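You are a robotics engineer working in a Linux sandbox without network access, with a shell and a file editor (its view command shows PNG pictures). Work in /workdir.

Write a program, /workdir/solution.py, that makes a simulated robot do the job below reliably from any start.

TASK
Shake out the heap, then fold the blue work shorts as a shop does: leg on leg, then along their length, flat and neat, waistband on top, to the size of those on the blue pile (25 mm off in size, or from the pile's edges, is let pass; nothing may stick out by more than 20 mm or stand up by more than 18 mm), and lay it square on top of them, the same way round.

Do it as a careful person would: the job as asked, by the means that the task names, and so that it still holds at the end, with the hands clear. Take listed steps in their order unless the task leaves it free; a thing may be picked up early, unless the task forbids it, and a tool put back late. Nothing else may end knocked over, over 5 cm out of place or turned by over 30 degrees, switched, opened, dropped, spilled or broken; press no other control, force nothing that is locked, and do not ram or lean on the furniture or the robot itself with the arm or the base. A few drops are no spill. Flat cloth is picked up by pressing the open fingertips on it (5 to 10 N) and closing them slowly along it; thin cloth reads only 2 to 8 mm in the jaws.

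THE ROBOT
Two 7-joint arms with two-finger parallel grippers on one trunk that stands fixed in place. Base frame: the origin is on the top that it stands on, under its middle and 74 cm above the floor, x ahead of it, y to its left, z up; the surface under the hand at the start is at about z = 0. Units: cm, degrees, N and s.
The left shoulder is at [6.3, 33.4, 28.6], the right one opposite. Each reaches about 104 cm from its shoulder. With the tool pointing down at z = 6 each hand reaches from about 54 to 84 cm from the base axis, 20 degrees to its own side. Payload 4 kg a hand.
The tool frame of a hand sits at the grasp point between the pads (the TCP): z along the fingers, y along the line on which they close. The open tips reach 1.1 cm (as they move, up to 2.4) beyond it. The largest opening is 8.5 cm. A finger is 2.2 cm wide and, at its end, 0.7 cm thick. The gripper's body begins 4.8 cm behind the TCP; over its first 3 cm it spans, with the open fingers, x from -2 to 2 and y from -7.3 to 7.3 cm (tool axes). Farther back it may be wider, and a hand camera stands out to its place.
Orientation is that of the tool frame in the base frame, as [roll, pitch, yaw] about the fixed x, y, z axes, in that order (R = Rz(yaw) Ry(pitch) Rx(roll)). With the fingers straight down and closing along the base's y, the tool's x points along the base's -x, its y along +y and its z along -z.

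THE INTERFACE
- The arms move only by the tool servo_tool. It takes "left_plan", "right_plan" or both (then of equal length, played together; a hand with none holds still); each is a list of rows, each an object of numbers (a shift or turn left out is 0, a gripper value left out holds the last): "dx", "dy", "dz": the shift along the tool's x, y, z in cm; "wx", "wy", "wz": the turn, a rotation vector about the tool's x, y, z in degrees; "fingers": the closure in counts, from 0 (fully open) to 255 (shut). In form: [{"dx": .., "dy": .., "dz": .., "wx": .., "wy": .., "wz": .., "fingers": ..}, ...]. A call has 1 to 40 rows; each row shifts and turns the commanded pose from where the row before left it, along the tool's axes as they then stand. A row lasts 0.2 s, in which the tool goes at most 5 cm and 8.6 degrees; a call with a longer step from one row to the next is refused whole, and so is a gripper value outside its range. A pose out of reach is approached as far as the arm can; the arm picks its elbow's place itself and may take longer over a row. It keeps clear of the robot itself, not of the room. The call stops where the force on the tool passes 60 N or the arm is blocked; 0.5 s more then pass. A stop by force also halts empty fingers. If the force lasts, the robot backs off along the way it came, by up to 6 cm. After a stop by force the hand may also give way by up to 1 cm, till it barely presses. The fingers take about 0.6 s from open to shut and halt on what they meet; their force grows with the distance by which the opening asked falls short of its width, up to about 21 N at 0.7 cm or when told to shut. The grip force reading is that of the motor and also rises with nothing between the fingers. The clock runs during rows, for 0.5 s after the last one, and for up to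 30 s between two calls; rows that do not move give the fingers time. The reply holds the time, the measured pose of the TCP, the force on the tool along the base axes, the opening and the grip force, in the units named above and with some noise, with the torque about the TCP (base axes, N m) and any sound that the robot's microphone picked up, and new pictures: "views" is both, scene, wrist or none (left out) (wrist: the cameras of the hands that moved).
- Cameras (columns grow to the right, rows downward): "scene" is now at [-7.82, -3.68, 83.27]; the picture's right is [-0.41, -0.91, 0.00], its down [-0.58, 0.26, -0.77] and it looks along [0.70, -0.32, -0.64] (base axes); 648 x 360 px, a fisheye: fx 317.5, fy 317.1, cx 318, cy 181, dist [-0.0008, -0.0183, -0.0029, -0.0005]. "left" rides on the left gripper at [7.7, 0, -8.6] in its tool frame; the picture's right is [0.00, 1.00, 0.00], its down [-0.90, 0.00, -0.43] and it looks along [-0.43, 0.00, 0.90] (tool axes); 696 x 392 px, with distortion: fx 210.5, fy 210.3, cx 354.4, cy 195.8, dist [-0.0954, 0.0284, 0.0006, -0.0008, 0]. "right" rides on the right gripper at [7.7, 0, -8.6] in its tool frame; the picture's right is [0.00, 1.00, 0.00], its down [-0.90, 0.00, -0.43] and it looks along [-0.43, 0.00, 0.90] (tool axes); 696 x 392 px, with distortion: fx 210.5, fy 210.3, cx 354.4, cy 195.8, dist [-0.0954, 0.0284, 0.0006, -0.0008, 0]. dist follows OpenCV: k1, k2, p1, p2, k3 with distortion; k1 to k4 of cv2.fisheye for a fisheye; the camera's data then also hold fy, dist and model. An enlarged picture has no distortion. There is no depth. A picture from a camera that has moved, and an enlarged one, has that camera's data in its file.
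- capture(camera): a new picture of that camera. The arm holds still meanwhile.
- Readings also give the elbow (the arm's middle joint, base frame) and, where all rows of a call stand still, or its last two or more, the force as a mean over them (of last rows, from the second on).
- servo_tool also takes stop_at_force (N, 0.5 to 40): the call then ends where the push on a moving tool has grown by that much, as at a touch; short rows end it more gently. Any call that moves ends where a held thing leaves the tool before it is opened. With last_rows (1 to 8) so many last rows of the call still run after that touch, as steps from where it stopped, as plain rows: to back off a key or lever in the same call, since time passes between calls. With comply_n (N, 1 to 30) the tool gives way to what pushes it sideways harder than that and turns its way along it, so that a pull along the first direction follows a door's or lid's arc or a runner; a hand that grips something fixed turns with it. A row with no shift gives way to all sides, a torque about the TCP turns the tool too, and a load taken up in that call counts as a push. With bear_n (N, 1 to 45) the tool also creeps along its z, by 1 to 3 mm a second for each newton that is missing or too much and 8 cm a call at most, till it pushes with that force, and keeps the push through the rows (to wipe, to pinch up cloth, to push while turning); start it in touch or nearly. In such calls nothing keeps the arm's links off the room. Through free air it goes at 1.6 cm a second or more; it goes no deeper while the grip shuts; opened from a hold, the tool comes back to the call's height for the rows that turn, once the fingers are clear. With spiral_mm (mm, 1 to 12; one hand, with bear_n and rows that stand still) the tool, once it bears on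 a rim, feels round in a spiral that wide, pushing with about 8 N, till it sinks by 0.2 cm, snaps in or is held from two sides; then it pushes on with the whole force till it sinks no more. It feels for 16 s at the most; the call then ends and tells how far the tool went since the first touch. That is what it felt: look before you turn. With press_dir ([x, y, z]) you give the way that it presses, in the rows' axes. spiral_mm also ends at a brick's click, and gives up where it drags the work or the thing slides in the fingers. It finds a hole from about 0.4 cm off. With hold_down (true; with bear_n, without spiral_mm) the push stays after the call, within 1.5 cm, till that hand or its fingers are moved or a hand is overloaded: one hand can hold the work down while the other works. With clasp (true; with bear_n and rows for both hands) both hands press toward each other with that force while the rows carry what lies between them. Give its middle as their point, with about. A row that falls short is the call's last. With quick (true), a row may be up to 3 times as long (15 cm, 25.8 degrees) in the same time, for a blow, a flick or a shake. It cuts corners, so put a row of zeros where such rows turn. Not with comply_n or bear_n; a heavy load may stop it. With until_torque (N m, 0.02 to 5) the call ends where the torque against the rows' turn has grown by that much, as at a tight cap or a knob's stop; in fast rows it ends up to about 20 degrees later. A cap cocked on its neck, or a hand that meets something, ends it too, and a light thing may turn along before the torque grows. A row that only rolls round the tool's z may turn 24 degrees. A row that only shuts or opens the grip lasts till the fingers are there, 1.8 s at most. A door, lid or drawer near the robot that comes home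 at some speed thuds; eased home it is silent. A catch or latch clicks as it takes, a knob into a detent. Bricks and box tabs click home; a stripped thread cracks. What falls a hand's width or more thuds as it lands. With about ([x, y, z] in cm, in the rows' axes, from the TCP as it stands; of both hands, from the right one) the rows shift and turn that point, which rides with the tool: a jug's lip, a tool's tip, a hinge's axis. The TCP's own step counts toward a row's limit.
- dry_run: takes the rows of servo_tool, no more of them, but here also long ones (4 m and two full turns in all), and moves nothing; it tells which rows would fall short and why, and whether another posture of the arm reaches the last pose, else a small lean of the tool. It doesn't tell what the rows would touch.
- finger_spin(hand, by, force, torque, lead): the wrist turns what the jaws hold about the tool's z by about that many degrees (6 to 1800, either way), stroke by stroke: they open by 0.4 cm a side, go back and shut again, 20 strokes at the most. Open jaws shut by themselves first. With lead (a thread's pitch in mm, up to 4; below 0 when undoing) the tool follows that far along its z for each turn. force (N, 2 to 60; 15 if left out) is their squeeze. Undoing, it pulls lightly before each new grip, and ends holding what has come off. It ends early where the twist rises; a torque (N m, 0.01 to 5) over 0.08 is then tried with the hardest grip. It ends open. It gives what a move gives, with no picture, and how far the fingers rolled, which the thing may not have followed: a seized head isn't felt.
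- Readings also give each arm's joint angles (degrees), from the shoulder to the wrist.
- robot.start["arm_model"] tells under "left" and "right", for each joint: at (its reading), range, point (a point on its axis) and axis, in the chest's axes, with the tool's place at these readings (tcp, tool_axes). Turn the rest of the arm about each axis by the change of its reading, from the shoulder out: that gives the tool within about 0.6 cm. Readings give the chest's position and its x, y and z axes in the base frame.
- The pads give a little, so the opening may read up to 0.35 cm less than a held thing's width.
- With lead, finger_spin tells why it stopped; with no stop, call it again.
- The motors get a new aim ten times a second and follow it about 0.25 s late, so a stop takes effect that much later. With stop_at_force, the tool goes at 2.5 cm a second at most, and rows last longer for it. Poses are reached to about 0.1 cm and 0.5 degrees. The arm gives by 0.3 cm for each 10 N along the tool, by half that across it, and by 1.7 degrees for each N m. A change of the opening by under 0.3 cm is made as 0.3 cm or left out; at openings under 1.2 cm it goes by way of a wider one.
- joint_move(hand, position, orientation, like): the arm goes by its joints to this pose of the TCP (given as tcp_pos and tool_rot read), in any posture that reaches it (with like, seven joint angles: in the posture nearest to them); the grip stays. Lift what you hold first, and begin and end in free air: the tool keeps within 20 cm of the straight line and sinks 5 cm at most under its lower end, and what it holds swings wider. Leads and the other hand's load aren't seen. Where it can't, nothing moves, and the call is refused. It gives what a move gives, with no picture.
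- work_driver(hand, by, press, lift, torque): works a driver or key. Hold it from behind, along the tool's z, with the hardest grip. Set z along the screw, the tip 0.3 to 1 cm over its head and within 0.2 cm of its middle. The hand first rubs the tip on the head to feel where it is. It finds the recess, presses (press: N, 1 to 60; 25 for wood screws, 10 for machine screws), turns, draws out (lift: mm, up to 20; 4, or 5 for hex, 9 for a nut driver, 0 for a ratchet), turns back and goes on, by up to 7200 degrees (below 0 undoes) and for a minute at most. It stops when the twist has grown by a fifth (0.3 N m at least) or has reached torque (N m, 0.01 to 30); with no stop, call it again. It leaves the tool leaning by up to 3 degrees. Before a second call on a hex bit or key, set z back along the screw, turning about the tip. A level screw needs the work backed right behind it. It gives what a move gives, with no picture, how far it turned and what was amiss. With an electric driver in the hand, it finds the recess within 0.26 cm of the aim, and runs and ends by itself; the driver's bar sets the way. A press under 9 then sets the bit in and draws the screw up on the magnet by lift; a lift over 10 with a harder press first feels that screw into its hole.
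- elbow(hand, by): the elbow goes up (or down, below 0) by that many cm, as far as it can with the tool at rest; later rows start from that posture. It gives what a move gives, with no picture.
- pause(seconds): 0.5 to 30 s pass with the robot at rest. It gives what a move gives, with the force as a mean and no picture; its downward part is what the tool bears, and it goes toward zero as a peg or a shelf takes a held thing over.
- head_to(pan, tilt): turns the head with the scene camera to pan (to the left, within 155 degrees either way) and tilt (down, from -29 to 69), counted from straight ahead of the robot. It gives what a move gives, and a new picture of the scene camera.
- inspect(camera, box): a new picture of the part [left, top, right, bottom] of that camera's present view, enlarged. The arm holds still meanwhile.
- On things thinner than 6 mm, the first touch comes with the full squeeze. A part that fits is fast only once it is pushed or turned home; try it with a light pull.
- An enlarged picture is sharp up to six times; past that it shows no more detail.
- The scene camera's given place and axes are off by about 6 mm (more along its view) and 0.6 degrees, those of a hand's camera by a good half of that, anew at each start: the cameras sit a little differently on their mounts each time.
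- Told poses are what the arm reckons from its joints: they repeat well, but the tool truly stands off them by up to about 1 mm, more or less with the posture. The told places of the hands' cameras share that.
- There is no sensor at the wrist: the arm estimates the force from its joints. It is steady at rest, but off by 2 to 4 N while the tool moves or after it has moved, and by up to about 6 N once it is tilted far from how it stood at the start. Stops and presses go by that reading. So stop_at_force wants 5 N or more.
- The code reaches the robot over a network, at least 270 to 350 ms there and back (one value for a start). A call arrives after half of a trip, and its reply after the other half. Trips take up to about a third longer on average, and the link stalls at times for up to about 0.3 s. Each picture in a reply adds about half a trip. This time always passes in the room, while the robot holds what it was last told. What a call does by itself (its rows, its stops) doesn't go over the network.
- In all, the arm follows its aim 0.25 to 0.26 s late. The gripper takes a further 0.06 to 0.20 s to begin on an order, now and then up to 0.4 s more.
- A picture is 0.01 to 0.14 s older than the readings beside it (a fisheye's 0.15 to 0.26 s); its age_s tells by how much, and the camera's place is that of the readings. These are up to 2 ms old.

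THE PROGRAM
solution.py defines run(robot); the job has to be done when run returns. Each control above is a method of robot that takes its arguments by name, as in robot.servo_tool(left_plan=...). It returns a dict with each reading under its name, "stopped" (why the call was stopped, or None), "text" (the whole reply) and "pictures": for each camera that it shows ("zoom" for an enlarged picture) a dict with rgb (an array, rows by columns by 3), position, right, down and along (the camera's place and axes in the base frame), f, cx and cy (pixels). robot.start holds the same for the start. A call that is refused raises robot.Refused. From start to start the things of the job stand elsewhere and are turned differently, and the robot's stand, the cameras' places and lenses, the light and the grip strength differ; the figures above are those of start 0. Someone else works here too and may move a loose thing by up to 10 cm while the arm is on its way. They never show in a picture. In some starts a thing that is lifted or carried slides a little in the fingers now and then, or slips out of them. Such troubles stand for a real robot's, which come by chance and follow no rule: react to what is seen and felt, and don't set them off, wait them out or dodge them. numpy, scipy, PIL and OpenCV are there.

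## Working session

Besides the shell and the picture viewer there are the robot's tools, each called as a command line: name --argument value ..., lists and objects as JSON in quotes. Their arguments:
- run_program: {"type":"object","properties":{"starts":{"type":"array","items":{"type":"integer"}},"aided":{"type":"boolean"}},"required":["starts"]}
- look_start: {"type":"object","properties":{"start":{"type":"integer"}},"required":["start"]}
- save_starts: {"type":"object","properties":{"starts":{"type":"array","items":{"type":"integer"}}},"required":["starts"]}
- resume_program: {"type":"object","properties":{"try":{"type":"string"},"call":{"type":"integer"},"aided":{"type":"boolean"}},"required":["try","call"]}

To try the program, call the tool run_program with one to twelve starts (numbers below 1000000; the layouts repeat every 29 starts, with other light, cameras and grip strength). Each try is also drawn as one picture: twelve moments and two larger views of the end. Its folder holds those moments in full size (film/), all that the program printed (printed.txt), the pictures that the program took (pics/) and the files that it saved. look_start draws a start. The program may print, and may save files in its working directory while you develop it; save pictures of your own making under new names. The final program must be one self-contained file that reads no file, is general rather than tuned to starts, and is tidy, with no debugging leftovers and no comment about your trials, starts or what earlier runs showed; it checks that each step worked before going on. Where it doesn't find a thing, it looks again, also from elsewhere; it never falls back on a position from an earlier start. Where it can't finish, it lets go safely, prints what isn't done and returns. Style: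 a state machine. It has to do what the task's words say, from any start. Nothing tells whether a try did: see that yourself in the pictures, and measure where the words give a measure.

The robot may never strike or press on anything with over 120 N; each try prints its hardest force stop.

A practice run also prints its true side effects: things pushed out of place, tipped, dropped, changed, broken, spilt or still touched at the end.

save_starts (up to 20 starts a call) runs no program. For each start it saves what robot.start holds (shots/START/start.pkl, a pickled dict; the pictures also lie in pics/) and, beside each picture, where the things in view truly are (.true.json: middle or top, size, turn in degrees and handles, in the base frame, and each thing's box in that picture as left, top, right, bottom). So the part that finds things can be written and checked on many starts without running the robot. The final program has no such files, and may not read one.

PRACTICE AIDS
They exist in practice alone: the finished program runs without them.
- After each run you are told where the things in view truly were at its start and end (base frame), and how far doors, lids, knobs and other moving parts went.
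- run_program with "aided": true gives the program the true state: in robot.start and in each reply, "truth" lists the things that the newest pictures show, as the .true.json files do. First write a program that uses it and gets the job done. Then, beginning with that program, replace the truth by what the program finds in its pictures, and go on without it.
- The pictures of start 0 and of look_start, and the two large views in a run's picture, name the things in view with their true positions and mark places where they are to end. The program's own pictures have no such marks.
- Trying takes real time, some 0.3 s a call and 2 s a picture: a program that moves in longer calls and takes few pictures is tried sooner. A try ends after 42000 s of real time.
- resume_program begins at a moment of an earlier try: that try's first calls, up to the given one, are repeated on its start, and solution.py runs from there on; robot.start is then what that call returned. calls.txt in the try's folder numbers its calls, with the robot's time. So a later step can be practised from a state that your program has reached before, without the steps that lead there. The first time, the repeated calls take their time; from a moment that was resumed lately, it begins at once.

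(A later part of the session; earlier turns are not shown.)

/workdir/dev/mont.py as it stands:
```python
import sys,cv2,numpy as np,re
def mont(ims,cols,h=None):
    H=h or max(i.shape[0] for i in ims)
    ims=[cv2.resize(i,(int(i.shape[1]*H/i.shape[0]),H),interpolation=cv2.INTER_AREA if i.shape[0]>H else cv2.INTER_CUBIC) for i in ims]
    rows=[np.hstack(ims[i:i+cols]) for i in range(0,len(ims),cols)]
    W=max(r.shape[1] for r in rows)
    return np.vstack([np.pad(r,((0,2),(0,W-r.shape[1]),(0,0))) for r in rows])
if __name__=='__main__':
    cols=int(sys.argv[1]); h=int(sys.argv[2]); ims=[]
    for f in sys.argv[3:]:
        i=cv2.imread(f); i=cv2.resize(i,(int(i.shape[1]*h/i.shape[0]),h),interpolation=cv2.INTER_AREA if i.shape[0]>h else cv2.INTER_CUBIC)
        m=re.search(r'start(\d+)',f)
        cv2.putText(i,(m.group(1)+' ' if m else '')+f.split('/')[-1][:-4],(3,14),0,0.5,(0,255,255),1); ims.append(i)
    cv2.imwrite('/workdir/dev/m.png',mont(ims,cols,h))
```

View /workdir/dev/m154.png

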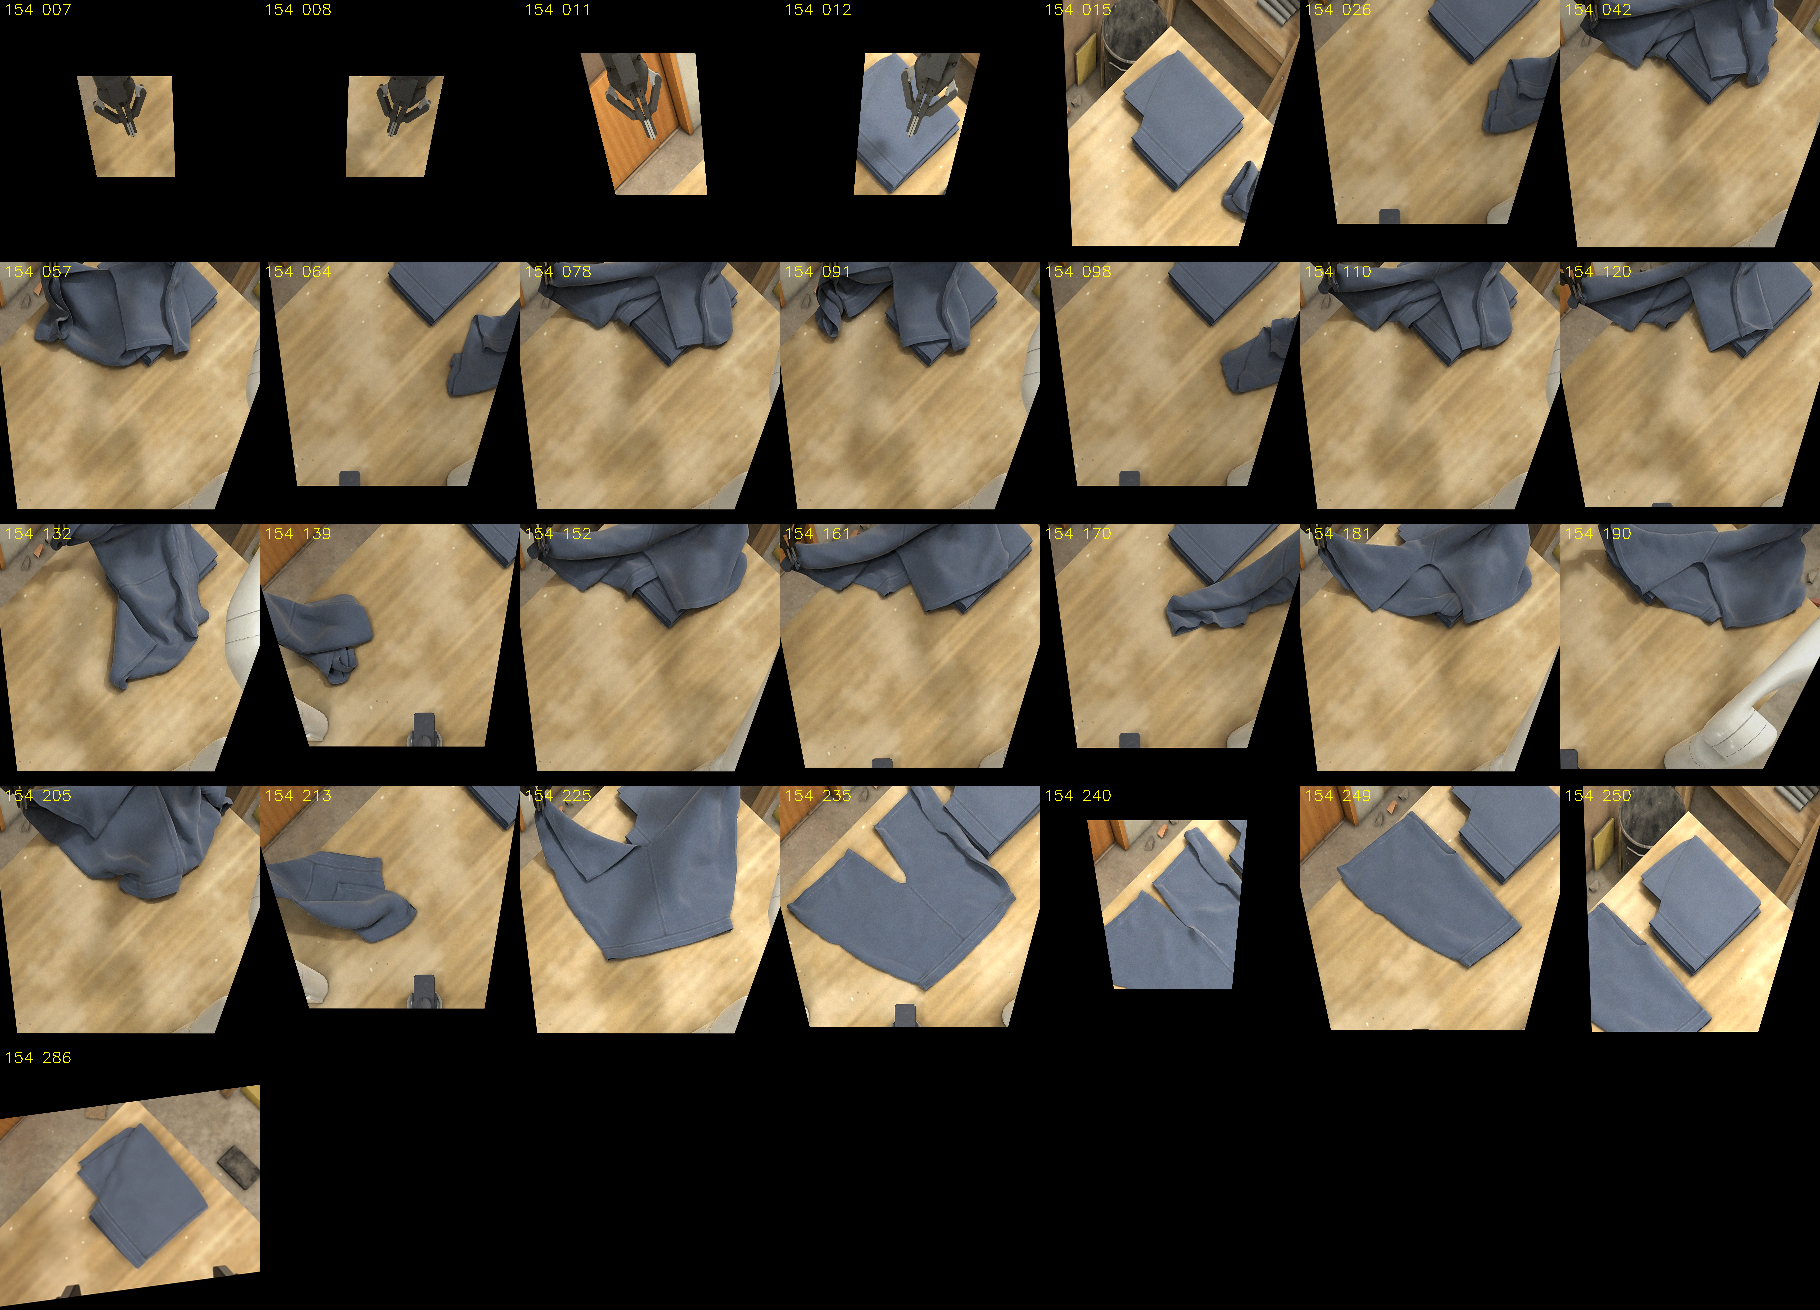

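View /workdir/runs/047_start158/film.png

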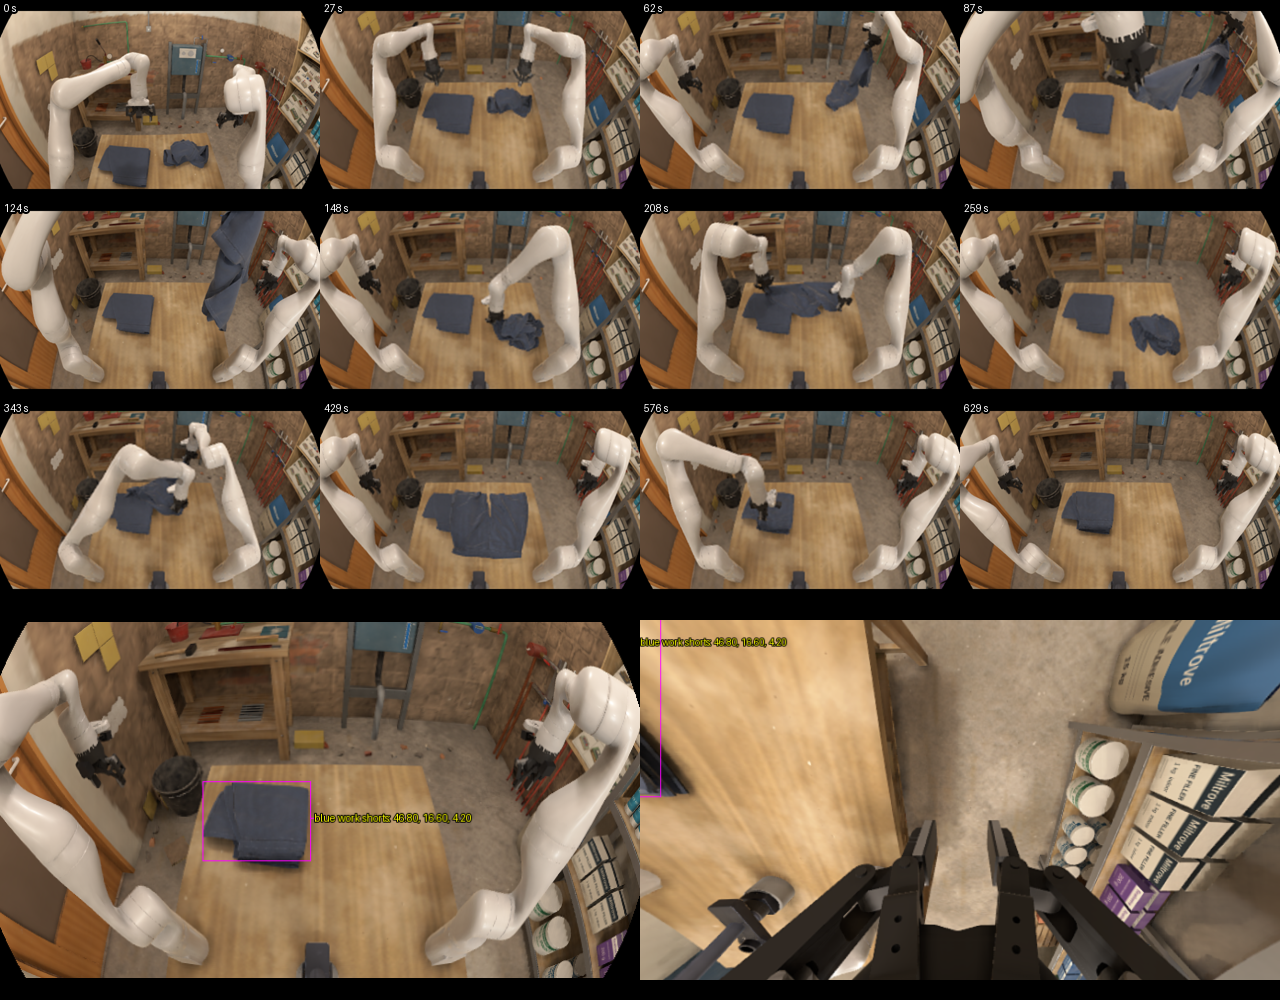

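```bash
cd /workdir; cat > /tmp/ob.py <<'E'
import sys,glob; sys.path[:0]=['/workdir/dev']
import cv2,numpy as np
from mont import mont
ims=[]
for s in (145,147,148,150,152,154,157,158,164,165,170,172):
    f=sorted(glob.glob(f'runs/047_start{s}/film/*.png'))[-1]
    im=cv2.imread(f); g=cv2.GaussianBlur(im.astype('f4'),(0,0),1)
    b=(g[...,0]-g[...,2])/(g.sum(-1)+15)
    H,W=b.shape
    m=(b>0.02); m[:int(H*.3)]=0; m[:,:int(W*.2)]=0; m[:,int(W*.8):]=0
    m=cv2.morphologyEx(m.astype('u1'),cv2.MORPH_OPEN,np.ones((13,13),'u1'))
    n,l,st,c=cv2.connectedComponentsWithStats(m); i=1+st[1:,4].argmax(); x,y=map(int,c[i])
    r=int(W*0.125); q=int(r*0.75)
    cr=cv2.copyMakeBorder(im,r,r,r,r,0)[y+r-q:y+r+q,x:x+2*r]
    cr=cv2.resize(cr,(480,360),interpolation=cv2.INTER_CUBIC)
    cr=np.clip(cr*(120/np.median(cr)),0,255).astype('u1')
    cv2.putText(cr,str(s),(3,18),0,0.6,(0,255,255),2); ims.append(cr)
cv2.imwrite('dev/m.png',mont(ims,4))
E
python3 /tmp/ob.py; md5sum solution.py runs/047_start*/solution.py | awk '{print $1}' | sort | uniq -c; grep -nE "open\(|pickle|truth|imwrite|\.save|start [0-9]|trial|debug" solution.py; sed -n '/^def run/,$p' solution.py
```

```text
     13 5c0b8ed6297cf77533b3473670a1d17c
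1497:    def lay_open(self):
1513:    def check_open(self):
def run(robot):
    job = Job(robot)
    state, setbacks = job.look_round, 0
    while state is not None and setbacks < MOST_SETBACKS + 3:
        try:
            job.arms.raise_elbows()
            state = state()
        except (Setback, robot.Refused) as setback:
            print("Setback:", setback)
            setbacks += 1
            state = job.recover if setbacks < MOST_SETBACKS else job.give_up
    if state is not None:
        job.arms.let_go()
    print("The shorts lie folded on the pile." if job.done else "Not done: the shorts aren't folded." if job.pats is None
          else "Not done: the shorts don't lie neatly on the pile.")
```

View /workdir/dev/m.png

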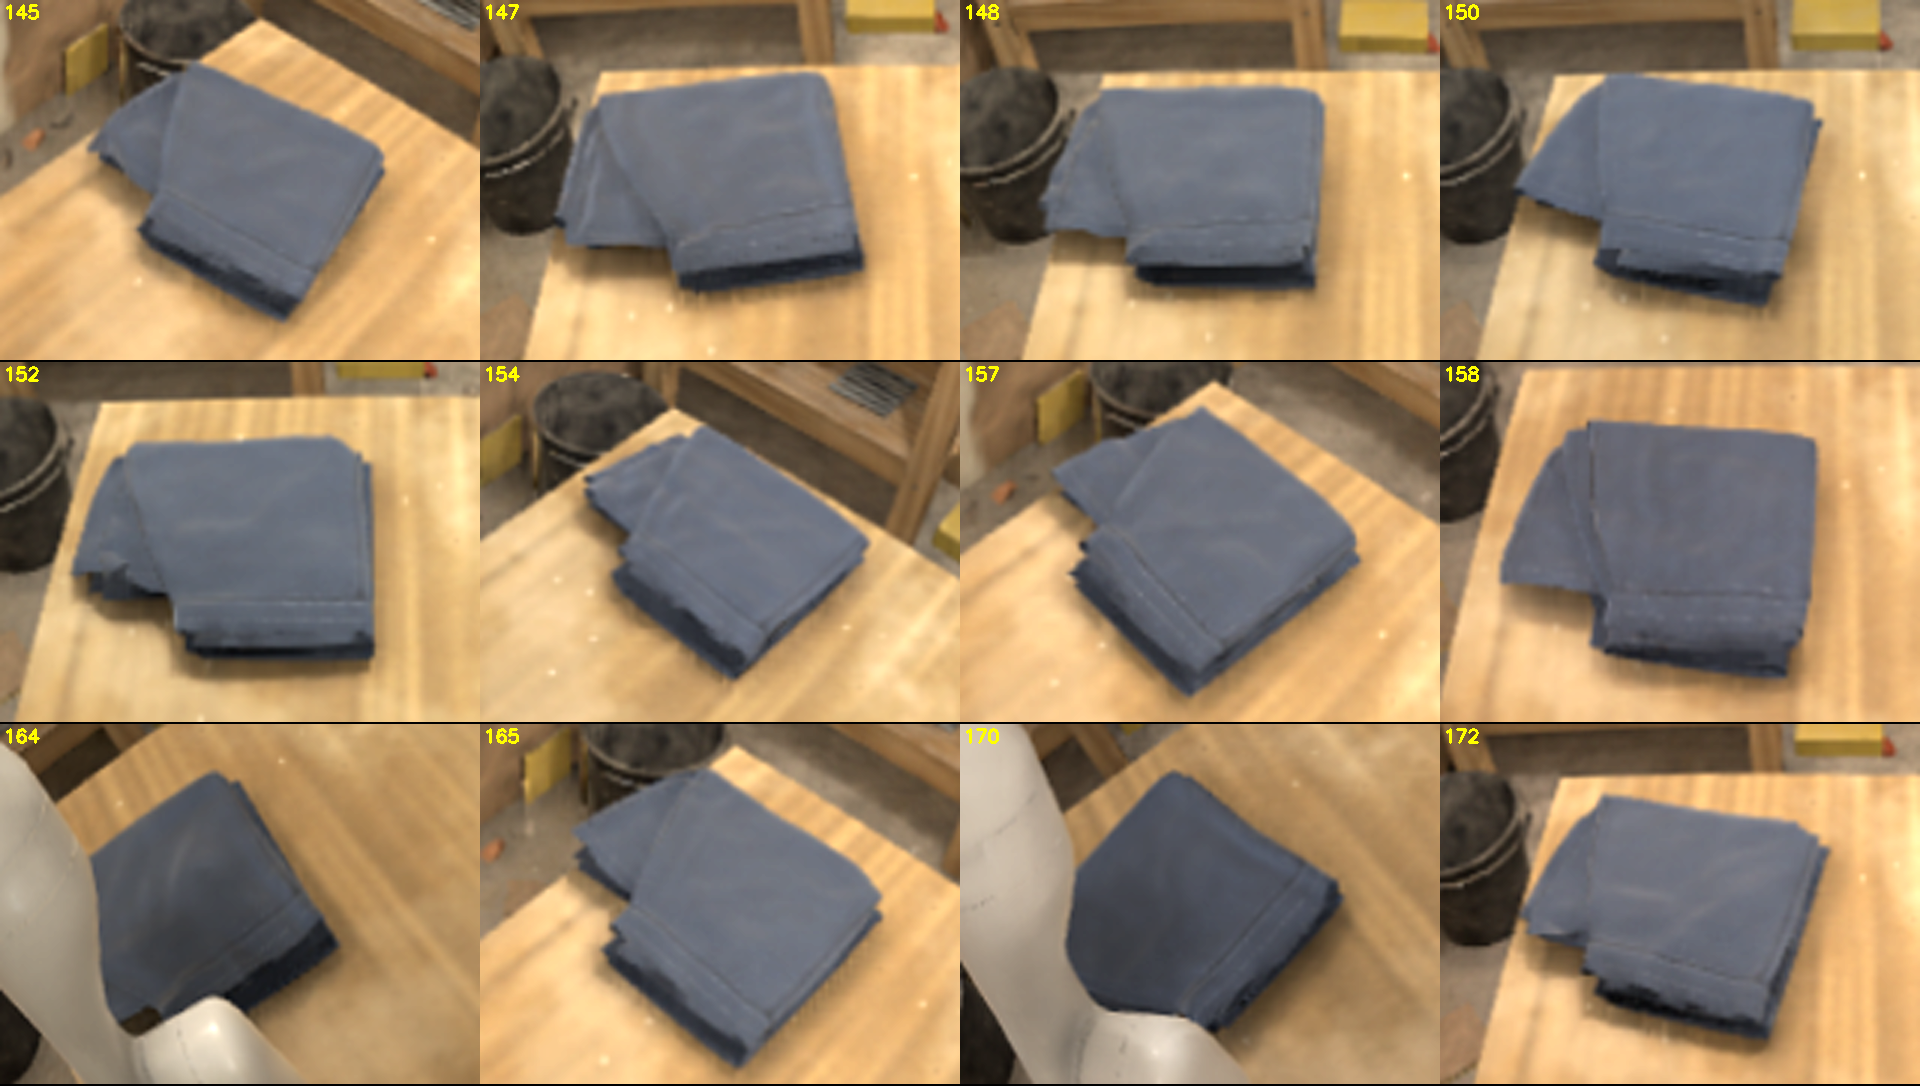

